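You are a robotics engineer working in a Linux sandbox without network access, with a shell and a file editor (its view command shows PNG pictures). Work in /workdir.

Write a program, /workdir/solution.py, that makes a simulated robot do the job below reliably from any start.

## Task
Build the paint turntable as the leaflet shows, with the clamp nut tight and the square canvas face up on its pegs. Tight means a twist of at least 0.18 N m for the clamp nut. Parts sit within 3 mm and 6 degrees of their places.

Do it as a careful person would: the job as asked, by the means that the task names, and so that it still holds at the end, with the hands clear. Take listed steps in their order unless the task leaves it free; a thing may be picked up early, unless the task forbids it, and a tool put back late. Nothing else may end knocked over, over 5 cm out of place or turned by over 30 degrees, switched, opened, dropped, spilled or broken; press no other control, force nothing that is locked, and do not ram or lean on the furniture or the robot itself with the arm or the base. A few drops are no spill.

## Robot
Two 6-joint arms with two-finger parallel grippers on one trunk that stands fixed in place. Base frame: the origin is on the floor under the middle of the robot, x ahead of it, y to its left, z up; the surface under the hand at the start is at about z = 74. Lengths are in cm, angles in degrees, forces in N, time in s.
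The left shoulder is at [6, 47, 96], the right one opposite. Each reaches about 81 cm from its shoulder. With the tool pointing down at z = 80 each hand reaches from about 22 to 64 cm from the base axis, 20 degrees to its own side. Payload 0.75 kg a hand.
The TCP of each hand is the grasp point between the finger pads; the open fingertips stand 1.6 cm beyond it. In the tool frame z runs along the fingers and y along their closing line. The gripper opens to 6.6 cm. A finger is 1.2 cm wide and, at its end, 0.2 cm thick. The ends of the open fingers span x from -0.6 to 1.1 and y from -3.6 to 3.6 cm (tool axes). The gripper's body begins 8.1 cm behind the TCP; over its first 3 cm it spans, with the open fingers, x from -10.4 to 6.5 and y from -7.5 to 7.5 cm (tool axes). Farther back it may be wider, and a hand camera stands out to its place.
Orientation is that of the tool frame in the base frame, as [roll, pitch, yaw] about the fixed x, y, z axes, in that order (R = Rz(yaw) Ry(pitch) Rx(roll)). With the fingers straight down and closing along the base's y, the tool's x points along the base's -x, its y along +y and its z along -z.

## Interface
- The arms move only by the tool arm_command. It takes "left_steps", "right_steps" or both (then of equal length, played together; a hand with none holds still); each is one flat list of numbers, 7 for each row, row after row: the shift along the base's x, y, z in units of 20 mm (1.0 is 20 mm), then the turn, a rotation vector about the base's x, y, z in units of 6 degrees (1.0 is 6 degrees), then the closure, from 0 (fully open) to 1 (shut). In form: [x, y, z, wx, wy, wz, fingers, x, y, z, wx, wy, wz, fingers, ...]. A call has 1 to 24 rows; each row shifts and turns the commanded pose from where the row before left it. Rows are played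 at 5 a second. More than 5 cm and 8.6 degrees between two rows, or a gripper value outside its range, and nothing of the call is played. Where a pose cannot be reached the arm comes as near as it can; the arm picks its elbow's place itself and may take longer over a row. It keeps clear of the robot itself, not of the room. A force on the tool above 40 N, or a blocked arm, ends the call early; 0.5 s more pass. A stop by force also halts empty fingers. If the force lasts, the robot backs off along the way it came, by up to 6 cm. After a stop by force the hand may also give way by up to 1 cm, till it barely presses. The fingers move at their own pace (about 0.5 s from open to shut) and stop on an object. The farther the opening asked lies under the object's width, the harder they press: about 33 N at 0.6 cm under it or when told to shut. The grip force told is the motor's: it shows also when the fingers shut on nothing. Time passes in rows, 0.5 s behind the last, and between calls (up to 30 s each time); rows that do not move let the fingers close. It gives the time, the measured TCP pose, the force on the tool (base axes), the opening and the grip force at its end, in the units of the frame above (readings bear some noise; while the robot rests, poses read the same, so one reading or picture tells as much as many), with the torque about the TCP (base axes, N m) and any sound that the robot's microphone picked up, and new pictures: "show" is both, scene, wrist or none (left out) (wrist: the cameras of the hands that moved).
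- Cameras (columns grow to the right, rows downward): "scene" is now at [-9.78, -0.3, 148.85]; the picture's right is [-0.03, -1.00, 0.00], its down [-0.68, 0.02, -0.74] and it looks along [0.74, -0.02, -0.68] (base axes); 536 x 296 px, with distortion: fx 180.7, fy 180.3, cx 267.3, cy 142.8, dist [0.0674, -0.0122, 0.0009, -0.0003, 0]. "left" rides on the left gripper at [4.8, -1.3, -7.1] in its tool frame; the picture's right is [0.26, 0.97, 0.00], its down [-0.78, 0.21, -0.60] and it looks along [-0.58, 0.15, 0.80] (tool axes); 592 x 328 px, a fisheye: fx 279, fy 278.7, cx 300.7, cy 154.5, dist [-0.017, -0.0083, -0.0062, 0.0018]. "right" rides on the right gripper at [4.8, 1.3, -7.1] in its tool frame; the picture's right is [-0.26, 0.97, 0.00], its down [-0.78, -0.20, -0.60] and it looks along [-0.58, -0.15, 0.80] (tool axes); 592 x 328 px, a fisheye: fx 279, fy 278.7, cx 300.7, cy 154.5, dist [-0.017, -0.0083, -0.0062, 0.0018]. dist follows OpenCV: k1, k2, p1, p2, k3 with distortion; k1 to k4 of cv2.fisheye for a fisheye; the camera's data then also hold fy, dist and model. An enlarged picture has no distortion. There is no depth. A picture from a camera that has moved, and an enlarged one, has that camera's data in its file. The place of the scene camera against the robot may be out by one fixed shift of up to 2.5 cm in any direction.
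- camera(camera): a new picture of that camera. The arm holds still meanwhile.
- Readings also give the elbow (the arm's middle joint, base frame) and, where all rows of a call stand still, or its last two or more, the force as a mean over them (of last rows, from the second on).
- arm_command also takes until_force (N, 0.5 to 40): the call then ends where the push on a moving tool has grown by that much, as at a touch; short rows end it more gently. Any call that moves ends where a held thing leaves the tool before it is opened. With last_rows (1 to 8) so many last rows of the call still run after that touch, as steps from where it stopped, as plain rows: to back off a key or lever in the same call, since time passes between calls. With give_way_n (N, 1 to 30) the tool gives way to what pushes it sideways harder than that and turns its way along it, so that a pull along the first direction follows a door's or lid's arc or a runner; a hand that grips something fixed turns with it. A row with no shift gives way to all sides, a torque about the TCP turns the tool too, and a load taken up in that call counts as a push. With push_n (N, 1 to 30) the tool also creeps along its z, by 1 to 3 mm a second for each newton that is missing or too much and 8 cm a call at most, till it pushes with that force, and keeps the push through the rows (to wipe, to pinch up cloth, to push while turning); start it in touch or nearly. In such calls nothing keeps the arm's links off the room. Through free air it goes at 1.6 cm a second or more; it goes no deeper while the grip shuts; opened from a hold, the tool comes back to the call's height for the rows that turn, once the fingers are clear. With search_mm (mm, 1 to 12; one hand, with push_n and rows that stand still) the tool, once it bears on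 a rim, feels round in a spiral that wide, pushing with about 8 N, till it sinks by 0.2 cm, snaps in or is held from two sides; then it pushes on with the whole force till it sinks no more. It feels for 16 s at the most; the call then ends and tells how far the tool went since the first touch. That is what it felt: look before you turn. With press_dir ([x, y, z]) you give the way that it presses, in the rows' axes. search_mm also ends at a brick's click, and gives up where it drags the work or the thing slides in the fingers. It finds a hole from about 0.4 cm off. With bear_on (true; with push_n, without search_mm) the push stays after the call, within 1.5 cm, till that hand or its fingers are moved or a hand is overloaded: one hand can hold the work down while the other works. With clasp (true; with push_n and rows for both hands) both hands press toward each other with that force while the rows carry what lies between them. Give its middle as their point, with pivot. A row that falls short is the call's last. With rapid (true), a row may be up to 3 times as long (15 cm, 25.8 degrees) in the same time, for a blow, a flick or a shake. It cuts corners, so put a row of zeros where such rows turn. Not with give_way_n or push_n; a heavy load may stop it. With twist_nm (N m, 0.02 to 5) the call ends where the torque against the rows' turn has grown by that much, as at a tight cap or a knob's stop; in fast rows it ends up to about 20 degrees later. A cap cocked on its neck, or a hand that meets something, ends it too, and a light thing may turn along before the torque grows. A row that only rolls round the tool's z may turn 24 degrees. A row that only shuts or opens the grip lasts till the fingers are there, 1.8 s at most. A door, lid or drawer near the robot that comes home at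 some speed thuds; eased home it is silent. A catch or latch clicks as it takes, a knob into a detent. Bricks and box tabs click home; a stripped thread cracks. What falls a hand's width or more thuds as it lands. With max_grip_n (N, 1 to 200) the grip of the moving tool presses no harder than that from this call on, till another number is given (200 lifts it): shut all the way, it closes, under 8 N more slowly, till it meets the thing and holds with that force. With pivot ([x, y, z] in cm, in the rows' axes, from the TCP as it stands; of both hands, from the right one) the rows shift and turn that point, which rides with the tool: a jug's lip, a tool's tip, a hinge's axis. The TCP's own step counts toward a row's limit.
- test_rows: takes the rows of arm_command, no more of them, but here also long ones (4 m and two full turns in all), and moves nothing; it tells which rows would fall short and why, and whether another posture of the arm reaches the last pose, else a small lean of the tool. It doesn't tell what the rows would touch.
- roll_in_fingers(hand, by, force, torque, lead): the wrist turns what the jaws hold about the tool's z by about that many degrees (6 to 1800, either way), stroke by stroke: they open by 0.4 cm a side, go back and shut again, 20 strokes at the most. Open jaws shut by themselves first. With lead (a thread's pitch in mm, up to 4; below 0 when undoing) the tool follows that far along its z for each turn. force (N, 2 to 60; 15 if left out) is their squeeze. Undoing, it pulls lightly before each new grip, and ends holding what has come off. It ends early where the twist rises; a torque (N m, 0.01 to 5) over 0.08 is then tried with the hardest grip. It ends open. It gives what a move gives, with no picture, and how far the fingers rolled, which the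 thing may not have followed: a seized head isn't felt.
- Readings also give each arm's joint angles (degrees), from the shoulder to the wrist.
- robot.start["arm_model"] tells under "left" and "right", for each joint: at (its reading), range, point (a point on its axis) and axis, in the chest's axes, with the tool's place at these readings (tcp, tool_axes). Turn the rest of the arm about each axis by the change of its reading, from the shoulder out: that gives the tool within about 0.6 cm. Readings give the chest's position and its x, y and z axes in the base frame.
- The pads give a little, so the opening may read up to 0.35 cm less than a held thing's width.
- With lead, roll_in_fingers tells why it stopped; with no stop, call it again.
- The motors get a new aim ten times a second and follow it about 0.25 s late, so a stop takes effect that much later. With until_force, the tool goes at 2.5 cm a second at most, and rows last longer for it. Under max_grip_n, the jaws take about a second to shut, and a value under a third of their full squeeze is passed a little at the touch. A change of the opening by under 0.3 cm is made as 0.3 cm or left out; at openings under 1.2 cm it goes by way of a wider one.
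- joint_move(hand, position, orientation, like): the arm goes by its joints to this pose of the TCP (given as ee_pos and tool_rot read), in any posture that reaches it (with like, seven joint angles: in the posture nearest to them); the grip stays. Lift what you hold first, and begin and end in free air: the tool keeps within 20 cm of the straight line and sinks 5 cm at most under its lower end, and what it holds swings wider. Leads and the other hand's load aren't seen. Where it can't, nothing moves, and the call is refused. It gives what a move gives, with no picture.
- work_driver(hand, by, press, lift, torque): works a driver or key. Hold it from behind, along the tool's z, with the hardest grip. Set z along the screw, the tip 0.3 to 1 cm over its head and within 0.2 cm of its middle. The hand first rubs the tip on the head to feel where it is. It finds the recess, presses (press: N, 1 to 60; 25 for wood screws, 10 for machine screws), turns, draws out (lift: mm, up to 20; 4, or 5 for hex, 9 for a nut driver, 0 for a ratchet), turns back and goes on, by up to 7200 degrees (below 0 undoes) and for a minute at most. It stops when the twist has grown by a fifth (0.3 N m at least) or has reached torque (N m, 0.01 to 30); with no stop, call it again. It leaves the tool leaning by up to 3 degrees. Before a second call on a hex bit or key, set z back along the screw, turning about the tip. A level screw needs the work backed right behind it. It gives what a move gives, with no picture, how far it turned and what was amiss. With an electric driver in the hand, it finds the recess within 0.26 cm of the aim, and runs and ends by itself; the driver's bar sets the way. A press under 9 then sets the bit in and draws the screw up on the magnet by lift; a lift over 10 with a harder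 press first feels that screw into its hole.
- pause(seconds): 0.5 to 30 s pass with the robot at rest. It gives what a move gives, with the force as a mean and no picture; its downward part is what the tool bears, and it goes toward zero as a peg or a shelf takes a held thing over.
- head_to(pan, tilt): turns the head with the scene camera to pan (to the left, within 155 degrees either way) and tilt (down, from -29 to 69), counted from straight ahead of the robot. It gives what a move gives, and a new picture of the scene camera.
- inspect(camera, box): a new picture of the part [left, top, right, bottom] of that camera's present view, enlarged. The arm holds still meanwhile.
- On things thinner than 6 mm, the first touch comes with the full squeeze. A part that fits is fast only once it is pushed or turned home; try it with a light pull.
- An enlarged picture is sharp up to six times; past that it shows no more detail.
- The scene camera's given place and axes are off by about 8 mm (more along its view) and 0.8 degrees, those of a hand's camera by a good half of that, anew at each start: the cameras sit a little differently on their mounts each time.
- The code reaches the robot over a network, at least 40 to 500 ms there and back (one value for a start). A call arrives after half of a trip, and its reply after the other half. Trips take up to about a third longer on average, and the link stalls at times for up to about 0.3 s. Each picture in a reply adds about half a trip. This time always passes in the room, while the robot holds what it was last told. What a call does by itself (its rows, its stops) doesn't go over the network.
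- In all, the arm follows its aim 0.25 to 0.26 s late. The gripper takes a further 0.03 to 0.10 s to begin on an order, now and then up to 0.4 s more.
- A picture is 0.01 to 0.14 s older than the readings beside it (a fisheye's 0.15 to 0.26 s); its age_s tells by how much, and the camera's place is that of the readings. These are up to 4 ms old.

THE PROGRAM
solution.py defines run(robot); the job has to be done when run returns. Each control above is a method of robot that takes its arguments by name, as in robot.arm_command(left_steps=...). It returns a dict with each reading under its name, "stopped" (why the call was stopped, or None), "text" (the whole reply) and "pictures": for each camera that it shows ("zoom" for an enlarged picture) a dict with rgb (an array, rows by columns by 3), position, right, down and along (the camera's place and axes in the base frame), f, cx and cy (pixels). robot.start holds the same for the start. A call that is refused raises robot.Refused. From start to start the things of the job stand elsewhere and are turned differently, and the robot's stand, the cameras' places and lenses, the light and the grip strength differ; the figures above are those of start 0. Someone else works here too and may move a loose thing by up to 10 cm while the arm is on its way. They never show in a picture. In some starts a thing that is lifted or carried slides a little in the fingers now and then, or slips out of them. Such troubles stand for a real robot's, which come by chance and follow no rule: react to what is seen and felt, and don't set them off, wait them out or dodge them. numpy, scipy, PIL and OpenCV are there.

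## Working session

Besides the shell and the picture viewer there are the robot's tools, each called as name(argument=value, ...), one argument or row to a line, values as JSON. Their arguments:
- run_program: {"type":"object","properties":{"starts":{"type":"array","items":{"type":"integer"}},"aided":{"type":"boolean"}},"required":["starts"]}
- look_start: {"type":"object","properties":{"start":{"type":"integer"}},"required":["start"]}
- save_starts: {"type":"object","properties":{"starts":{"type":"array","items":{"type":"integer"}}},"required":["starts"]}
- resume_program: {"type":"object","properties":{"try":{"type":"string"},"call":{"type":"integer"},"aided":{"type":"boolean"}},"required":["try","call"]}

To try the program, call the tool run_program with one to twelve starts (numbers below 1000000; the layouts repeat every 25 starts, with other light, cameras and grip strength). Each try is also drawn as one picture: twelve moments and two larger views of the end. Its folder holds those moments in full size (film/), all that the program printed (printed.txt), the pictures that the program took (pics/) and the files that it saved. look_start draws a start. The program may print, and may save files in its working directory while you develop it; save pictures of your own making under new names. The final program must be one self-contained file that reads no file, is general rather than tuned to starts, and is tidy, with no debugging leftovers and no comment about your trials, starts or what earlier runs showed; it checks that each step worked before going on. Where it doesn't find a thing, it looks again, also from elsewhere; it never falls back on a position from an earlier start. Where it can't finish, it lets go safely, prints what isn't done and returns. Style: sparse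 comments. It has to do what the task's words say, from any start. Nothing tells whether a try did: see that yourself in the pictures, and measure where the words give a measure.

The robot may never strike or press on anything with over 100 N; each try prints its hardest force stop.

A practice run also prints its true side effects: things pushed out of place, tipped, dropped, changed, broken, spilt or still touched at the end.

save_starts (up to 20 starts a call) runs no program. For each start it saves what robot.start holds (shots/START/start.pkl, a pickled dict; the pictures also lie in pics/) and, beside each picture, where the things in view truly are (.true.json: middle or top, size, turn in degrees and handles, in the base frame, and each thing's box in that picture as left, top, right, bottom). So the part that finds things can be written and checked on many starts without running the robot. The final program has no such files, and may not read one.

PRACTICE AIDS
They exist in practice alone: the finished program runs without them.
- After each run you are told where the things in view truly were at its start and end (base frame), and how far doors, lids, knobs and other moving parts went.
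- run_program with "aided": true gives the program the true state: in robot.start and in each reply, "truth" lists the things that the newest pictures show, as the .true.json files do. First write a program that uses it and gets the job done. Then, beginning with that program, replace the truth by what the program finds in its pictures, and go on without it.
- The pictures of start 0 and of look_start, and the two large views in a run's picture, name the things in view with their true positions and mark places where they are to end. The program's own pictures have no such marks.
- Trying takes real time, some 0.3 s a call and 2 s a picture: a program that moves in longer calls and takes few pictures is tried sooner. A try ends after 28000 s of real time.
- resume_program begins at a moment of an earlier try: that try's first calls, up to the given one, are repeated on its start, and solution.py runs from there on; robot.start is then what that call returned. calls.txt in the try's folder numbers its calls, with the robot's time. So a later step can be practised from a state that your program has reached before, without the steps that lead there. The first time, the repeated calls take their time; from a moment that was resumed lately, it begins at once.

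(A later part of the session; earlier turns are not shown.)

```bash
cd /workdir && wc -l src/*.py && cat src/h_handle.py
```

```text
   112 src/a_geom.py
   169 src/b_solid.py
   191 src/c_models.py
   165 src/d_vision.py
   156 src/d_wfind.py
   213 src/e_arm.py
   106 src/f_hand.py
   211 src/g_bench.py
   353 src/h_handle.py
   324 src/i_build.py
   138 src/j_nut.py
   127 src/k_panels.py
   192 src/l_job.py
  2457 total
# ---------------------------------------------------------------- taking and setting down

SOFT_GRIP, LIGHT_GRIP = 9, 2


def retreat(tool, kind=None):
    """The way by which a hand comes and goes, so that its camera keeps the part in view."""
    return -tool[:3, 2] if kind is CANVAS else unit(EZ - 2 * tool[:3, 2])


class Handler(Bench):
    """Finds loose parts, takes them and sets them down."""

    def blinds(self):
        """What may hide a loose part from a camera."""
        return Group([(PLATFORM_MODEL, pose()), (LEAFLET_MODEL, self.leaflet)]
                     + self.fixed_bodies()[1:] + self.rotor_bodies()
                     + [(thing.kind.solid, thing.T) for thing in self.things if thing.kind not in LOOSE])

    def wanted(self, kind):
        return kind.count - sum(thing.kind is kind for thing in self.on_base + self.on_rotor)

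    def found(self, kind):
        """The known parts of a kind that are still to be built in; a stray one comes before all others."""
        things = [thing for thing in self.things if thing.kind is kind]
        return [thing for thing in things if thing.stray] or things

    def loose_in(self, view, centre, halves, kinds):
        plan = Plan(view, centre, halves, self.ground, self.blinds())
        return [thing for kind in kinds if self.wanted(kind) for thing in plan.find(kind, 3 + kind.count)
                if not any(kind is ghost.kind and np.linalg.norm(thing.middle - ghost.middle) < 2 for ghost in self.ghosts)]

    def survey(self, rows=(12, 42)):
        """Finds the loose parts from the head."""
        self.park()
        found = []
        for x, y in itertools.product((-10, 12), rows):
            centre, halves = apply(self.ground.board, [x, y, 0]), np.array([14, 19])
            view = self.overview(centre + Block(np.r_[-halves, -1], np.r_[halves, 3]).corners)
            found += self.loose_in(view, centre, halves, LOOSE)
        self.things = [thing for thing in self.things if thing.kind not in LOOSE] + sort_out(found, self.wanted, view)

    def hover(self, hand, point, distance=7.0):
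        """Brings a hand to where its camera looks down at a point."""
        for lean in range(10, 70, 8):
            T = pose(point, tool_axes(heading(point - hand.shoulder), lean * DEG))
            T = shifted(T, retreat(T) * distance)
            if hand.strain(hand.joints(T)) < 0.6 and self.room(hand, [hand.joints(T)], hand.shape(OPENING), self.bodies())[0][0] > 1:
                break
        self.park(self.other(hand))
        hand.closure = 0.0
        self.travel(hand, T)

    def hunt(self, kind):
        """Looks all over the table for a missing part, first from the head and then from the hands."""
        self.survey((-48, -18, 12, 42))
        for x, y in ((-14, 44), (-14, 24), (6, 44), (6, 24), (-10, 4), (8, 4), (-12, -16), (8, -16)):
            if self.found(kind):
                return
            hand, centre = self.left if y > 0 else self.right, apply(self.ground.board, [x, y, 0])
            try:
                self.hover(hand, centre, 19)
            except Trouble:
                continue
            view = hand.look()
            self.things += sort_out([thing for thing in self.loose_in(view, centre, np.array([14, 14]), [kind])
                                     if thing.score > 0.3 and not mistaken(thing, self.things, view)], self.wanted, view)

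    def fallen_panel(self, view, kind):
        """A wall or the canvas that stands or leans anywhere about the rack, other than the known ones."""
        rack, screen = self.ground.board @ pose([0, -29, 0]), Group(self.lying() + self.fixed_bodies())
        upright = pose([0, -CANVAS_HEIGHT / 2, CANVAS_HALF], RACKED_CANVAS[:3, :3]) if kind is CANVAS else pose()
        poses = [rack @ spin(yaw * DEG) @ pose(R=turn(EX * tilt * DEG)) @ upright
                 for yaw in range(-12, 13, 4) for tilt in range(-72, 73, 8)]
        shifts = (lattice(0.3, 2.7, 15, 0) * [3, 1, 1]) @ rack[:3, :3].T
        found = []
        for start in search(view, kind.solid, poses, shifts, 3, 24):
            fit = Fit([view], kind.solid, start, [1, 1, 0.6, 0.1, 0.1, 0.1], (12, 6, 3), screen=screen)
            face = apply(fit.T, kind.middle + 0.85 * (kind.cloud - kind.middle))
            face = face[view.usable(view.pixels(face)) & ~screen.hides(face, view.T[:3, 3])]
            if len(face) > 20 and Group(self.lying() + [(TABLE_MODEL, pose())]).distance(face).mean() > 1:
                red, _, blue = np.log(view.sample(view.rgb, view.pixels(face)[None])[0] + 6.0).T
                found.append(Thing(kind, fit.T, fit.score * min(3 * fit.seen, 1) * ramp(red - blue, 0.25, 0.12).mean()))
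        return max(found, key=lambda thing: thing.score, default=None)

    def hunt_panel(self, kind):
        for y in (-28, -37, -20):
            self.hover(self.right, apply(self.ground.board, [-2, y, 8]), 17)
            thing = self.fallen_panel(self.right.look(), kind)
            if thing and thing.score > 0.5:
                self.things.append(thing)
                return

    def spot(self, view, thing, scope):
        """Looks for a part within `scope` of where it was, and notes where it is."""
        kind = thing.kind
        self.last_view = view  #dev
        if thing.stray:
            return True
        if kind not in LOOSE:
            return self.spot_racked(view, thing, scope)
        halves = np.full(2, scope + kind.radius + 2.5)
        plan = Plan(view, thing.middle, halves, self.ground, self.blinds(), 0.08 if scope < 4 and not kind.long else 0.12)
        rest = [known for known in self.things if known is not thing]
        found = [other for other in plan.find(kind, 4) + [plan.track(thing, 0.8)]
                 if np.linalg.norm(other.middle - thing.middle) < max(scope, 4.5 * kind.long) and other.score > 0.25
                 and not mistaken(other, rest, view) and all(np.linalg.norm(other.middle - known.middle) > 1.5 for known in rest)]
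        if found:
            best = max(found, key=lambda other: other.score - 0.03 * np.linalg.norm(other.middle - thing.middle))
            thing.T, thing.score = kind.nearest(best.T, thing.T), best.score
        return bool(found)

    def spot_racked(self, view, thing, scope):
        screen = Group([(other.kind.solid, other.T) for other in self.things if other is not thing and other.kind not in LOOSE])
        shifts = lattice(0.2, scope, 0.5, 0.3) @ self.ground.board[:3, :3].T
        starts = [thing.T] + search(view, thing.kind.solid, [thing.T], shifts, 2, 3, screen)
        foot = pose([*thing.middle[:2], BOARD], self.ground.board[:3, :3])
        sigma = play(foot, thing.T, [1, 0.25, 0.2, 0.04, 0.01, 0.015])
        fit = max((Fit([view], thing.kind.solid, T, sigma, (6, 3), thing.T, screen) for T in starts), key=lambda f: f.score)
        if fit.score > 0.35:
            thing.T, thing.score = fit.T, fit.score
        return fit.score > 0.35

    def ways(self, hand, kind, T, opening, grasps=None, without=None, by=0.0):
        """For each grasp the cost and the tool pose of the best way to apply it to a part at T, the turntable turned `by`."""
        tools = [T @ S @ G for G in grasps or kind.grasps for S in kind.turns]
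        cost = np.array([1.5 * (1 + tool[2, 2]) if tool[2, 2] < 0.1 else np.inf for tool in tools])
        for i in np.flatnonzero(np.isfinite(cost)):
            q = hand.joints(tools[i])
            cost[i] += 3 * hand.strain(q) + 0.1 * abs(q[5]) if hand.strain(q) <= 1 else np.inf
            cost[i] += sum(2 for B in self.blunders if np.linalg.norm(offset(tools[i], B) / np.repeat([3, 25 * DEG], 3)) < 1)
        shape, standing = hand.shape(min(kind.width + opening, OPENING)), self.standing()
        floors = [body for body in standing if body[0] in (TABLE_MODEL, BOARD_MODEL, PLATE_MODEL)]
        built = [body for body in standing if body[0] not in (TABLE_MODEL, BOARD_MODEL, PLATE_MODEL)]
        built += self.rotor_bodies(by)
        for up, back in ((0, 0), (0, 2.5), (4.5, 0), (0, 2.8 if kind is CANVAS else 6), (2.2, 0)):
            rows = cost.reshape(-1, len(kind.turns))
            rows[rows > rows.min(1, keepdims=True) + (2.5 if up or back else 1e3)] = np.inf
            some = np.flatnonzero(np.isfinite(cost))
            if not len(some):
                break
            postures = [hand.joints(shifted(tools[i], up * EZ + back * retreat(tools[i], kind))) for i in some]
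            low, spare, free = self.room(hand, postures, shape, floors * (not up), built + [(kind.solid, T)] * (not up), self.lying(without))
            cost[some] += 6 * ramp(low, 0.04, -0.12) + 0.5 * ramp(spare, 0.7, 0) + 2.5 * ramp(free, 1.1, 0.1) ** 2
            cost[some[(np.minimum(spare, low) < -0.12) | (free < 0.1) | (np.array([hand.strain(q) for q in postures]) > 1)]] = np.inf
        rows = cost.reshape(-1, len(kind.turns))
        return rows.min(1), [tools[i * len(kind.turns) + k] for i, k in enumerate(rows.argmin(1))]

    def pick(self, hand, thing, G):
        """Takes a part with grasp G. Returns False if the part turns out not to be where it was thought to be."""
        kind = thing.kind
        for distance, scope in ((7.0, 3.0), (2.5, 1.2)):
            options = [(*self.ways(hand, kind, thing.T, opening, [G], thing), opening) for opening in (1.2, 2.0)]
            cost, (tool,), opening = min(options, key=lambda option: option[0][0] - 0.3 * option[2])
            if np.isinf(cost[0]):
                return False
            hand.closure = 1 - min(kind.width + opening, OPENING) / OPENING
            self.travel(hand, shifted(tool, retreat(tool, kind) * distance))
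            before, wide = thing.T, hand.look() if scope > 2 or kind.long else None
            near = wide if kind.long else hand.look(thing.middle + lattice(1, 1, 1, 0) * (scope + kind.radius + 1))
            if not (self.spot(near, thing, scope) or self.spot(wide or hand.look(), thing, 13)):
                self.things.remove(thing)
                self.ghosts += [thing] * (not kind.long)
                raise Trouble(f"the {kind.name} is not where it was")
            if np.linalg.norm(thing.T[:3, 3] - before[:3, 3]) > scope or angle_between(thing.T[:3, 2], before[:3, 2]) > 0.2 + 0.07 * scope:
                return False
            for other in self.things:
                if scope > 2 and other is not thing and other.kind in LOOSE and np.linalg.norm(other.middle - thing.middle) < 12:
                    self.spot(wide, other, 1.5)
        tool = thing.T @ inv(before) @ tool
        hand.go(shifted(tool, 0.1 * EZ), step=1.2)
        hand.settle(tool, 0.15, weight=(1, 1, 1.5, 1, 1, 1), tries=5)
        if hand.T[2, 3] < tool[2, 3] + 0.45:
            hand.fingers(0, SOFT_GRIP)
        if hand.closure < 1 or not hand.gripping(kind.width):
            self.blunders.append(tool)
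            hand.fingers(kind.width + opening)
            hand.go(shifted(hand.T, retreat(tool, kind) * 6), step=1.5)
            raise Trouble(f"the fingers missed the {kind.name}")
        hand.fingers(0)
        self.things.remove(thing)
        hand.held = Thing(kind, inv(G))
        self.lift(hand, 4.5)
        self.check_load(hand, [self.load_view(hand)], askew=30 * DEG * hand.crooked())
        return True

    def lift(self, hand, by):
        hand.follow([self.raised(hand, hand.T, hand.T[2, 3] + z) for z in np.arange(1.5, by + 0.1, 1.5)])

    def let_go(self, hand, opening=0.9):
        kind, hand.held = hand.held.kind, None
        hand.fingers(kind.width + opening)
        hand.go(shifted(hand.T, retreat(hand.T, kind) * (2.8 if kind is CANVAS else 4.5)), step=1.5, free=False)

    def put_down(self, hand, goal, tool):
        """Sets the held part down on the ground."""
        kind = hand.held.kind
        self.travel(hand, shifted(self.aimed(hand, goal, tool), (3 if kind in LOOSE else 4.5) * EZ))
        self.check_load(hand, [self.load_view(hand)], askew=7 * DEG * hand.crooked())
        tool = self.aimed(hand, goal)
        hand.go(shifted(tool, 0.25 * EZ), step=1.2)
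        hand.settle(shifted(tool, 0.03 * EZ), 0.1, weight=(0.3, 0.3, 1, 1.5, 1.5, 0.5), tries=4, free=False)
        T = hand.T @ hand.held.T
        if kind in LOOSE:
            R = swing(T[:3, 2], max((R[:, 2] for R in kind.rests), key=lambda axis: axis @ T[:3, 2])) @ T[:3, :3]
            T = self.ground.dropped(kind, pose(apply(T, kind.middle) - R @ kind.middle, R))
        self.things.append(Thing(kind, T))
        self.let_go(hand, 0.9 + hand.crooked())

    def load_view(self, hand):
        return hand.look(None if hand.held.kind.long else apply(hand.T @ hand.held.T, hand.held.kind.solid.bounds.corners * 1.3))

    def check_load(self, hand, views, screen=(), aside=0.04, askew=0.0):
        """Measures how the held part sits in the fingers; it may be off their middle by `aside` and their faces by `askew`."""
        kind, T, views = hand.held.kind, hand.T @ hand.held.T, [view.whole for view in views]
        if not hand.gripping(kind.width):
            hand.held = None
            raise Trouble(f"the {kind.name} slipped out of the fingers")
        screen = Group(hand.finger_bodies() + list(screen))
        body = Squashed(kind.solid, min((hand.gap + 0.18) / kind.width, 1)) if kind is WASHER else kind.solid
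        pad = hand.T @ pose([0.2, 0, 1.1])
        starts = [pad @ pose(R=turn(way)) @ inv(pad) @ T for way in lattice(8 * DEG, askew, 17 * DEG, askew)]
        slide = 1.3 if kind in (YELLOW, BLUE) else 0.7
        shifts = lattice(0.2 if askew else 0.1, slide, aside, slide) @ pad[:3, :3].T
        starts = [T] + search(views[0], body, starts, shifts, int(views[0].f[0] / 150) + 1, 3, screen)
        sigma = play(pad, T, [0.4, aside, 0.4, 0.025 + askew, 0.2, 0.025 + askew])
        fit = max((Fit(views, body, S, sigma, (int(views[0].f[0] / 70) + 4, 4), T, screen) for S in starts), key=lambda f: f.score)
        hand.held = Thing(kind, inv(hand.T) @ fit.T, fit.score)
        self.last_view = views[-1]  #dev
        return fit.score

    def check_base(self, hand, views):
        """Measures the base's pose as this hand finds it."""
        body = Group(self.fixed_parts())
        screen = Group(hand.load() + self.rotor_bodies())
        starts = [self.base] + search(views[0], body, [self.anchor], lattice(0.15, 0.3, 0.3, 0.3), 3, 2, screen)
        sigma = [0.3, 0.3, 0.3, 0.012, 0.012, 0.012]
        fit = max((Fit(views[:1], body, T, sigma, (8, 4), self.anchor, screen) for T in starts), key=lambda f: f.score)
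        if fit.score < 0.25:
            raise Trouble("the base is not where it was")
        if fit.score > 0.4:
            self.ground.base = Fit(views, body, fit.T, sigma, (8, 4), self.anchor, screen).T if len(views) > 1 else fit.T
        return fit.score

    def base_view(self, margin=0.0):
        view = self.overview(apply(self.anchor, Block((-15 - margin, -15 - margin, 0), (15 + margin, 15 + margin, 14)).corners))
        view.screen = Group([body for hand in self.hands for body in hand.bodies(hand.T, hand.gap) + [hand.forearm()]])
        return view

    def align_head(self):
        """Makes the head's close pictures agree with the hands on the base's place."""
        self.anchor = self.base
        fit = Fit([self.base_view()], Group(self.fixed_parts()), self.anchor, [0.5, 0.5, 0.5, 0.003, 0.003, 0.01], (6, 3, 3),
                  screen=Group(self.rotor_bodies()))
        if fit.score > 0.5:
            self.head = self.anchor @ inv(fit.T) @ self.head

    def witness(self):
        """A close picture from the head, by which the base is found anew."""
        body = Group(self.fixed_parts())
        for scope, step, turns in ((0.6, 0.15, [0]), (12, 0.4, range(-30, 31, 3))):
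            view = self.base_view(scope)
            screen = Group(self.left.load() + self.right.load() + self.rotor_bodies() + self.lying())
            starts = search(view, body, [self.anchor @ spin(a * DEG) for a in turns], lattice(step, scope, scope, 0), 2, 3, screen)
            fit = max((Fit([view], body, T, [0.5, 0.5, 0.01, 0.0005, 0.0005, 0.02], (5, 3), screen=screen) for T in starts),
                      key=lambda f: f.score)
            print('witness %.2f' % fit.score, fit.count, show(offset(fit.T, self.anchor)))  #dev
            if fit.score > 0.5:
                self.ground.base = self.anchor = level(fit.T, BOARD)
                return view
        raise Trouble("the base is not to be seen")

    def witnesses(self):
        """Close pictures from the head and from the left hand, both placed by the base that they show."""
        place, right = apply(self.anchor, [-9, 33, 24]), self.right
        if np.linalg.norm(self.left.T[:3, 3] - place) > 3:
            self.left.closure = 0.0
            self.travel(self.left, pose(place, tool_axes(heading(self.anchor[:3, 3] - place), 15 * DEG)))
        views = [self.witness()]
        view = self.left.look(apply(self.anchor, Block((-14, -14, 0), (14, 14, 13)).corners))
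        view.whole, view.screen = view, Group(right.bodies(right.T, right.gap) + [right.forearm()])
        screen = Group(right.load() + self.rotor_bodies() + self.fixed_bodies()[len(BASE.members):] + self.lying())
        starts = search(view, BASE, [self.anchor], lattice(0.2, 0.8, 0.8, 0.8), 2, 3, screen)
        fit = max((Fit([view], BASE, T, [0.4] * 3 + [0.008] * 3, (6, 3, 3), self.anchor, screen) for T in starts), key=lambda f: f.score)
        print('left sees %.2f' % fit.score, fit.count, show(offset(fit.T, self.anchor)))  #dev
        view.T = self.anchor @ inv(fit.T) @ view.T
        return views + [view] * bool(fit.score > 0.4)

    def check_rotor(self, hand, views, scope):
        """Measures the turntable's pose, which may have turned by `scope`."""
        body, T = Group(self.turning_parts()), self.base @ pose(EZ * HUB_SEAT) @ spin(heading(self.rotor[:3, 0]))
        screen = Group(hand.load() + [(HAND_MODEL, self.other(hand).T)])
        turned = [T @ spin(a) for a in lattice(3 * DEG, scope)[:, 0]]
        starts = [T] + search(views[0], body, turned, lattice(0.1, 0.11, 0.11, 0.11), int(views[0].f[0] / 200) + 1, 3, screen)
        sigma = play(T, T, [0.06, 0.06, 0.04, 0.008, 0.008, 0.5])
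        reaches = (int(views[-1].f[0] / 100) + 4, 4)
        fit = max((Fit(views, body, S, sigma, reaches, T, screen) for S in starts), key=lambda f: f.score)
        if fit.score > 0.3:
            self.rotor = inv(self.base) @ fit.T
        self.last_view = views[-1]  #dev
        return fit.score

    def aimed(self, hand, goal, tool=None):
        """The tool pose near `tool` that brings the held part to goal."""
        return hand.held.kind.nearest(goal, (hand.T if tool is None else tool) @ hand.held.T) @ inv(hand.held.T)

    def lower(self, hand, tool, entry):
        """Eases the held part down to a tool pose, which it may first touch `entry` above it.

        The shoulder alone makes the step into touch, since the other joints would jerk the part aside.
        """
        point, kind = hand.held.T[:3, 3], hand.held.kind
        arc = jacobian(hand.shoulder, hand.joints(tool), point)[:3, 1]

        def at(height):
            return shifted(tool, EZ * min(height, entry) + arc / arc[2] * max(height - entry, 0))

        stuck, waited, lowest = 0, 0, np.inf
        while True:
            height = -hand.error(tool, point, 1)[2]
            miss = np.linalg.norm(hand.error(at(height), point, (1, 1, 0, 0, 0, kind.lever[2] - 3)))
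            if entry + 0.05 < height < entry + 0.5 and miss > (0.09 if kind.long else 0.06) and waited < 8:
                waited += 1
                hand.inch(at(max(height, entry + 0.2)), point, (1, 1, 0.3) + kind.lever)
                continue
            stuck, lowest = (0, height) if height < lowest - 0.08 else (stuck + 1, lowest)
            if height < 0.1 or stuck >= 3 + 3 * (height > entry + 0.15):
                return
            touching, free = stuck and height < entry + 0.12, height > entry + 0.4
            step = 0.3 + 0.05 * stuck * (not touching or not kind.long)
            if entry - 0.1 < height < entry + 0.5 and not touching:
                hand.follow([hand.read - np.eye(6)[1] * step / arc[2]], free)
            else:
                hand.inch(at(max(height - step, -0.15)), point, (1, 1, 1) + kind.lever, free, True)

    def press(self, hand, R, tip, goal, most):
        """Bears straight down with a point of the tool till it sinks no more. Returns its height over the point `goal`."""
        force, aside, stuck, lowest = 0.0, np.zeros(3), 0, np.inf
        while stuck < 2:
            height = apply(hand.T, tip)[2] - goal[2]
            if height < -0.5:
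                break
            target = goal + EZ * max(height - 0.35, -0.4)
            hand.lean_on(pose(target + aside - R @ tip, R), -EZ * force, tip)
            short = target - apply(hand.T, tip)
            stuck, lowest = (stuck + (force >= most), lowest) if height > lowest - 0.1 else (0, height)
            force, aside = np.clip(force - 11 * short[2], 0, most), np.clip(aside + 0.6 * short * [1, 1, 0], -0.6, 0.6)
        height = apply(hand.T, tip)[2] - goal[2]
        hand.lean_on(hand.T, -EZ * force / 3, tip)
        return height
```

```bash
cd /workdir && cat src/i_build.py
```

```text
# ---------------------------------------------------------------- building

Leg = collections.namedtuple("Leg", "thing hand G tool seat by T")


class Builder(Handler):

    def stages(self, thing):
        """Free places where a part may be set down for another grip."""
        kind, found = thing.kind, []
        spots = [apply(self.base, [x, y, 0]) for x, y in ((-10.5, 5.5), (-11, -1), (-5.5, 10.5), (-7.5, 7.5), (-8, 2), (2, 11))]
        spots += [apply(self.ground.board, [x, y, 0]) for x, y in ((-6, 20), (-5, 29), (-4, 38), (4, 24), (4, 34))]
        tilts = [] if kind is PEG else [np.eye(3)]
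        if kind is PEG or kind is HUB and thing.T[2, 2] < 0.7:
            tilts += [turn(EZ * a * DEG) @ kind.rests[-1 if kind is PEG else 1] for a in range(0, 360, 60)]
        if kind.long:
            tilts = [turn(EZ * a * DEG) for a in (0, 45, 90, 135)]
        bodies = [body for body in self.bodies(thing) if body[0] not in (TABLE_MODEL, BOARD_MODEL, PLATE_MODEL)]
        for R in tilts:
            fitting = []
            for spot in spots:
                T = self.ground.dropped(kind, pose(spot - R @ kind.middle, R))
                cloud = apply(T, kind.cloud)
                if np.ptp(self.ground.height(cloud * 1.0)) == 0 and clearance(np.c_[cloud, np.full(len(cloud), 1.2)][None], bodies)[0] > 0:
                    fitting.append(T)
            found += fitting if len(tilts) == 1 else fitting[:2] + fitting[2:][-2:]
        return found

    def route(self, kind, goals):
        """The first leg of the cheapest way to bring a part of this kind to any goal (a seat, and a turn of the turntable)."""
        known = {}

        def costs(node, hand, thing):
            if (id(node), hand) not in known:
                seat, by, T = node
                known[id(node), hand] = self.ways(hand, kind, T, 0.6 if seat else 1.2, None, thing, by)
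            return known[id(node), hand]

        def legs(a, b, thing):
            for hand in self.hands:
                if np.isfinite(costs(a, hand, thing)[0]).any():
                    put, tools = costs(b, hand, thing)
                    total = costs(a, hand, thing)[0] + (1.5 * put + self.bother(hand, *b) if b[0] else put + 1.5)
                    yield total.min(), Leg(thing, hand, kind.grasps[total.argmin()], tools[total.argmin()], *b)

        ends = [(seat, by, self.place_of(seat, by)) for seat, by in goals]
        starts = [(thing, (None, 0.0, thing.T)) for thing in self.found(kind)]
        best = min([option for thing, start in starts for end in ends for option in legs(start, end, thing)] + [(np.inf, None)], key=first)
        if best[0] < 4.5 or not starts or kind not in LOOSE:
            return best[1]
        thing, start = min(starts, key=lambda item: min(costs(item[1], hand, item[0])[0].min() for hand in self.hands))
        waiting = [(None, 0.0, T) for T in self.stages(thing)]
        reached, (cost, leg, node) = {}, (0.0, None, start)
        while cost + 1.5 < best[0]:
            for other in waiting:
                for more, step in legs(node, other, thing):
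                    if cost + more < reached.get(id(other), (np.inf,))[0]:
                        reached[id(other)] = cost + more, leg or step, other
            if not reached:
                break
            cost, leg, node = reached.pop(id(min(reached.values(), key=first)[2]))
            waiting = [other for other in waiting if other is not node]
            best = min([best] + [(cost + more, leg) for end in ends for more, _ in legs(node, end, thing)], key=first)
        print('route', best[0], len(known))  #dev
        return best[1]

    def snatch(self, thing):
        """A leg that takes a part by any grasp, only to set it down elsewhere."""
        grasps = thing.kind.grasps + SLANTING_GRASPS.get(thing.kind, [])
        slant = 0.15 * np.maximum(np.arange(len(grasps)) - len(thing.kind.grasps), 0)
        totals = [(self.ways(hand, thing.kind, thing.T, 1.2, grasps, thing)[0] + slant, hand) for hand in self.hands]
        total, hand = min(totals, key=lambda item: item[0].min())
        print('snatch', thing.kind.name, total)  #dev
        return Leg(thing, hand, grasps[total.argmin()], None, None, 0.0, None) if np.isfinite(total.min()) else None

    def detour(self, thing):
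        """A leg that sets aside a part which has no way to its seat, or else a neighbour that hinders the hand."""
        leg, things = self.snatch(thing), self.things
        neighbours = [other for other in things if other is not thing and other.kind in LOOSE]
        for other in sorted(neighbours, key=lambda other: np.linalg.norm(other.middle - thing.middle))[:3]:
            if leg is None:
                self.things = [kept for kept in things if kept is not other]
                hinders, self.things = self.snatch(thing), things
                leg = hinders and self.snatch(other)
        return leg

    def rakings(self, hand, thing):
        """Ways for shut fingers to draw one end of a lying arm toward the shoulder: cost, and tool poses."""
        end = min((apply(thing.T, [x, 0, ARM_HEIGHT / 2]) for x in (-7.4, 7.4)), key=lambda end: np.linalg.norm(end - hand.shoulder))
        way = flat(heading(thing.T[:3, 0]) + np.pi / 2)
        way *= np.sign(way @ (hand.shoulder - end))
        tips = end + np.outer(np.linspace(-3.3, 2.1, 10), way)
        tips[:, 2] = [self.ground.height(tip + lattice(0.9, 0.9, 0.9, 0)).max() + 0.48 for tip in tips]
        for lean, swivel, roll in itertools.product(range(0, 40, 3), (-30, -15, 0, 15, 30), (-90, 0, 90)):
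            R = tool_axes(heading(end - hand.shoulder) + swivel * DEG, lean * DEG) @ about_z(roll * DEG)
            tools = [pose(tip - R @ FINGERTIP, R) for tip in [tips[0] + 4 * EZ, *tips, tips[-1] + 4 * EZ]]
            joints = [hand.joints(T) for T in tools]
            strain = max(hand.strain(q) for q in joints)
            if strain < 1:
                spare, free = self.room(hand, joints, hand.shape(0.0), self.standing() + self.rotor_bodies(), self.lying(thing))
                behind, = self.room(hand, joints[:2], hand.shape(0.0), [(thing.kind.solid, thing.T)])
                if min(spare.min(), behind.min()) > 0:
                    yield 2 * strain - 4 * R[:, 2] @ way + 3 * ramp(free.min(), 1.0, -0.5) + ramp(behind.min(), 0.8, 0.1), tools

    def rake(self, thing):
        """Swings an arm that no grip can reach into a better place."""
        kind, hand = thing.kind, min(self.hands, key=lambda hand: np.linalg.norm(thing.middle - hand.shoulder))
        self.hover(hand, thing.middle, 9)
        before = thing.middle
        if not self.spot(hand.look(), thing, 13):
            raise Trouble(f"the {kind.name} is not where it was")
        if np.linalg.norm(thing.middle - before) > 2:
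            return
        cost, tools = min([*self.rakings(hand, thing), (np.inf, None)], key=first)
        print('rake', cost, tools and tools[1])  #dev
        if tools is None:
            raise Trouble(f"the {kind.name} is out of reach")
        hand.closure = 1.0
        self.travel(hand, tools[0])
        hand.settle(tools[1], 0.15, weight=(1, 1, 1.5, 1, 1, 1), tries=4)
        hand.go(*tools[2:-1], step=1.0, free=False)
        hand.go(shifted(tools[-3], 0.3 * EZ), tools[-1], step=1.5)
        self.survey()

    def set_aside(self, hand):
        """Sets the held part down on any free place, as level as the grip allows."""
        kind, options = hand.held.kind, [(np.inf, None, None)]
        for T, roll in itertools.product(self.stages(Thing(kind, hand.T @ hand.held.T)), (0, -10, 10, -20, 20, -32, 32)):
            T = self.ground.dropped(kind, T @ pose(R=turn(EX * roll * DEG)))
            (cost,), (tool,) = self.ways(hand, kind, T, 0.9 + hand.crooked(), [inv(hand.held.T)])
            options.append((cost + abs(roll) / 10, T, tool))
        cost, T, tool = min(options, key=first)
        print('set aside', cost, T)  #dev
        if np.isinf(cost):
            raise Trouble(f"there is no place to set the {kind.name} down")
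        self.put_down(hand, T, tool)

    def bother(self, hand, seat, by, T):
        """The further cost of a goal: for turning the turntable, for a hole that the nut hides, and for a wall's slant."""
        outward, home = (point - self.base[:3, 3] for point in (T[:3, 3], hand.shoulder))
        behind = seat.kind is PEG and abs(wrap(heading(outward) - heading(home))) > 125 * DEG
        return (0.7 + 0.2 * abs(by)) * (by != 0) + 2 * behind + 3 * angle_between(seat.T[:3, 2], EZ) * (seat.kind is WALL)

    def goals(self, seats):
        """For each eighth of a turn the seat that gets there soonest, and the turn that it takes."""
        kind, found = seats[0].kind, {}
        period = 8 if kind is PEG else 4 if kind.long else 2
        for k in (0, 1, -1, 2, -2, 3, -3, 4):
            for seat in seats:
                found.setdefault((round(heading(seat.T[:3, 0]) / (45 * DEG)) + k) % period, (seat, k * 45 * DEG))
        return list(found.values())

    def fetch(self, seats):
        """Takes a part so that it can be put in one of the seats, turning the turntable or changing the grip on the way."""
        kind, turns = seats[0].kind, 2 * (seats[0].kind in (BLUE, WASHER, NUT, PEG))
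        if self.leg and self.leg.hand.held:
            return self.leg
        for _ in range(10):
            if kind in LOOSE and not self.found(kind):
                self.hunt(kind)
            if kind not in LOOSE and sum(thing.kind is kind for thing in self.things) < self.wanted(kind):
                self.hunt_panel(kind)
            if not self.found(kind):
                self.ghosts = []
                raise Trouble(f"the {kind.name} is not to be found")
            leg = self.route(kind, self.goals(seats) if turns else [(seat, 0.0) for seat in seats])
            if leg is None and kind in LOOSE:
                leg = self.detour(self.found(kind)[0])
            if leg is None and kind in (YELLOW, BLUE):
                self.rake(self.found(kind)[0])
                continue
            if leg is None and not (turns and np.linalg.norm(self.found(kind)[0].middle - self.base[:3, 3]) < 16):
                raise Trouble(f"the {kind.name} is out of reach")
            if leg: print('leg', kind.name, leg.hand.name, leg.G[:3,3], *(() if leg.T is None else ('lean %.0f' % np.degrees(angle_between(leg.tool[:3,2],-EZ)), bool(leg.seat), np.degrees(leg.by), leg.T[:3,3])))  #dev
            if leg is None or leg.by:
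                self.turn_to(heading(self.rotor[:3, 0]) + (leg.by if leg else 40 * DEG), 8 * DEG)
                turns -= 1
                continue
            if kind in LOOSE:
                self.park(self.other(leg.hand))
            if not self.pick(leg.hand, leg.thing, leg.G):
                continue
            if leg.T is None or leg.hand.crooked():
                self.set_aside(leg.hand)
            elif leg.seat is None:
                self.put_down(leg.hand, leg.T, leg.tool)
            else:
                self.leg = leg
                return leg
        raise Trouble(f"the {kind.name} cannot be taken")

    def place_of(self, seat, by=0.0):
        return self.base @ self.rotor @ spin(by) @ seat.T if seat.turning else self.base @ seat.T

    def measure(self, hand, seat):
        """Measures the held part and its seat in the same pictures."""
        kind, T = hand.held.kind, hand.T @ hand.held.T
        if kind not in LOOSE:
            views = self.witnesses()
            self.last_view, self.last_wide = views[0], views[-1]  #dev
            if self.check_load(hand, views, self.rotor_bodies() + self.fixed_bodies() + self.lying(), 0.3, 2 * DEG) < 0.3:
                raise Trouble(f"the {kind.name} is not to be seen in the fingers")
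            self.last_view, self.last_wide = views[0], views[-1]  #dev
            return
        mouth = apply(self.place_of(seat), EZ * seat.rims[0])
        part = lattice(1.8, 1.8, 1.8, 0) + kind.middle if kind.long else kind.solid.bounds.corners * 1.2
        wide, near = hand.look(), hand.look(np.vstack([apply(T, part), mouth + lattice(1.5, 1.5, 1.5, 0)]))
        self.check_load(hand, [wide, near] if kind.long else [near], self.rotor_bodies())
        self.check_base(hand, [wide] if seat.turning else [wide, near])
        if seat.turning:
            self.check_rotor(hand, [near] if len(self.on_rotor) == 1 else [wide, near], 10 * DEG)
        self.last_view, self.last_wide = near, wide  #dev

    def aim(self, hand, seat):
        """The tool pose that seats the held part, how high the part stands over its seat, and whether it is in."""
        self.measure(hand, seat)
        self.note('', hand, seat)  #dev
        tool = self.aimed(hand, self.place_of(seat))
        feet = apply(hand.held.T, seat.kind.feet)
        misses = (apply(hand.T, feet) - apply(tool, feet)) @ level(self.place_of(seat), 0)[:3, :3]
        height = misses[:, 2].max()
        return tool, height, height < seat.safe and np.abs(misses[:, :2]).max() < 1 or (np.abs(misses) < seat.mouth).all()

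    def insert(self, hand, seat, tool):
        """Sets the held part into its seat. It is lifted and aimed anew when it lands on the rim, but never once it is in."""
        self.travel(hand, shifted(self.aimed(hand, self.place_of(seat), tool), EZ * (seat.entry + (1.8 if seat.kind in LOOSE else 2.8))))
        if seat.kind is PEG:
            hand.fingers(0, LIGHT_GRIP)
        (tool, height, _), probe = self.aim(hand, seat), max(seat.rest, seat.safe - 0.5)
        if seat.entry > seat.rims[0]:
            hand.settle(shifted(tool, EZ * (seat.entry + 0.45)), 0.14, hand.held.T[:3, 3])
            self.lower(hand, shifted(tool, EZ * (seat.rims[0] + 0.4)), seat.entry - seat.rims[0] - 0.4)
        for attempt in range(14):
            rim, room = (seat.rims[0], 0.45) if height > seat.rims[0] - 0.25 or len(seat.rims) == 1 else (seat.rims[1], 0.33)
            if attempt or seat.entry == seat.rims[0]:
                hand.settle(shifted(tool, EZ * (rim + room)), 0.12, hand.held.T[:3, 3], (1, 1, 0.3 + 0.4 * bool(attempt)) + seat.kind.lever)
            tool = self.aim(hand, seat)[0]
            aside = flat(2.4 * attempt) * 0.025 * np.sqrt(max(attempt - 2, 0))
            self.lower(hand, shifted(tool, aside + probe * EZ), rim - probe)
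            tool, height, entered = self.aim(hand, seat)
            if entered:
                if height > seat.rest + 0.2:
                    self.lower(hand, shifted(tool, seat.rest * EZ), np.inf)
                return
        raise Trouble(f"the {seat.kind.name} does not go in")

    def note(self, *what):  #dev
        pass  #dev
  #dev
    def shoves(self, hand, by):
        """Ways for shut fingers to push an arm round by an angle: cost, and tool poses from behind the arm to its end."""
        way, shape = np.sign(by), hand.shape(0.0)
        bare = shape * [1, 1, 1, 0]
        still = self.standing() + self.lying()
        arms = [heading(self.base[:3, :3] @ self.rotor[:3, :3] @ thing.T[:3, 0]) + side
                for thing in self.on_rotor if thing.kind.long for side in (0, np.pi)]
        for arm, lean, swivel in itertools.product(arms, (0, 12, 24, 36), (0, -25, 25)):
            R = tool_axes(heading(self.base[:3, 3] - hand.shoulder) + swivel * DEG, lean * DEG)

            def tool(angle):
                return pose(apply(self.base, 5.0 * EZ) + 7.7 * flat(angle) - R @ FINGERTIP, R)

            ends = [hand.joints(tool(arm + by - way * a * DEG)) for a in range(42, 5, -2)]
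            if max(hand.strain(ends[0]), hand.strain(ends[-1])) > 1:
                continue
            touching = self.room(hand, ends, bare, self.rotor_bodies(by))[0] < 0
            lag = (43 - 2 * touching.argmax()) * DEG
            turned = np.linspace(-way * 12 * DEG, by, int(abs(by) / (10 * DEG)) + 3)
            tools = [tool(arm + a - way * lag) for a in turned]
            joints = [hand.joints(T) for T in tools]
            strain = max(hand.strain(q) for q in joints + [hand.joints(shifted(tools[k], 6 * EZ)) for k in (0, -1)])
            if touching[0] or not touching.any() or strain > 1:
                continue
            ahead = [self.room(hand, [q], shape, self.rotor_bodies(a + way * 12 * DEG))[0] for q, a in zip(joints, turned)]
            spare = min(self.room(hand, joints, shape, still)[0].min(), np.min(ahead))
            if spare > 0.2:
                yield 3 * strain + lean / 40 + 2 * ramp(spare, 1.0, 0.2) + 2 * lag, tools

    def sight_rotor(self, hand, scope):
        """Measures the turntable, and tells its two arms apart by their colours."""
        view = hand.look()
        self.check_base(hand, [view])
        if len(self.on_rotor) == 1:
            view = hand.look(apply(self.base @ self.rotor, HUB_MODEL.bounds.corners))
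        score = self.check_rotor(hand, [view], scope if len(self.on_rotor) == 2 else min(scope, 46 * DEG))
        if len(self.on_rotor) > 2:
            along = np.array([(x, 0, FLANGE + ARM_HEIGHT) for x in np.arange(-8.4, 8.5, 0.4) if abs(x) > 2])
            blueness = []
            for angle in (0, np.pi / 2):
                uv = view.pixels(apply(self.base @ self.rotor @ spin(angle), along))
                colour = np.log(view.sample(view.rgb, uv[None])[0][view.usable(uv)] + 6.0)
                blueness.append(np.median(colour[:, 2] - colour[:, 0]) if len(colour) > 4 else 0)
            if blueness[0] > blueness[1] + 0.3:
                self.rotor = self.rotor @ spin(np.pi / 2)
                for thing in self.on_rotor:
                    thing.T = spin(-np.pi / 2 * (thing.kind is PEG)) @ thing.T
        return score

    def turn_to(self, angle, within, period=2 * np.pi):
        """Pushes the turntable round till its yellow arm points the given way."""
        for _ in range(12):
            by = wrap(angle - heading(self.rotor[:3, 0]), period)
            if abs(by) < within:
                return
            for most in np.array([100, 70, 45, 25]) * DEG:
                by = np.clip(by, -most, most)
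                options = [(*shove, hand) for hand in self.hands for shove in self.shoves(hand, by - np.sign(by) * DEG)]
                if options:
                    break
            else:
                raise Trouble("no hand can push the turntable round")
            cost, tools, hand = min(options, key=first)
            print('shove', np.degrees(by), hand.name, cost, len(options))  #dev
            self.park(self.other(hand))
            hand.closure = 1.0
            self.travel(hand, shifted(tools[0], 6 * EZ))
            hand.go(*tools, step=1.2, free=False)
            hand.go(nudged(tools[-1], 0.7 * offset(tools[-2], tools[-1])), shifted(tools[-2], 7 * EZ), step=1.5, free=False)
            self.rotor = self.rotor @ spin(by)
            hand.fingers(OPENING)
            self.sight_rotor(hand, 44 * DEG)
        raise Trouble("the turntable does not stay where it is turned")
```

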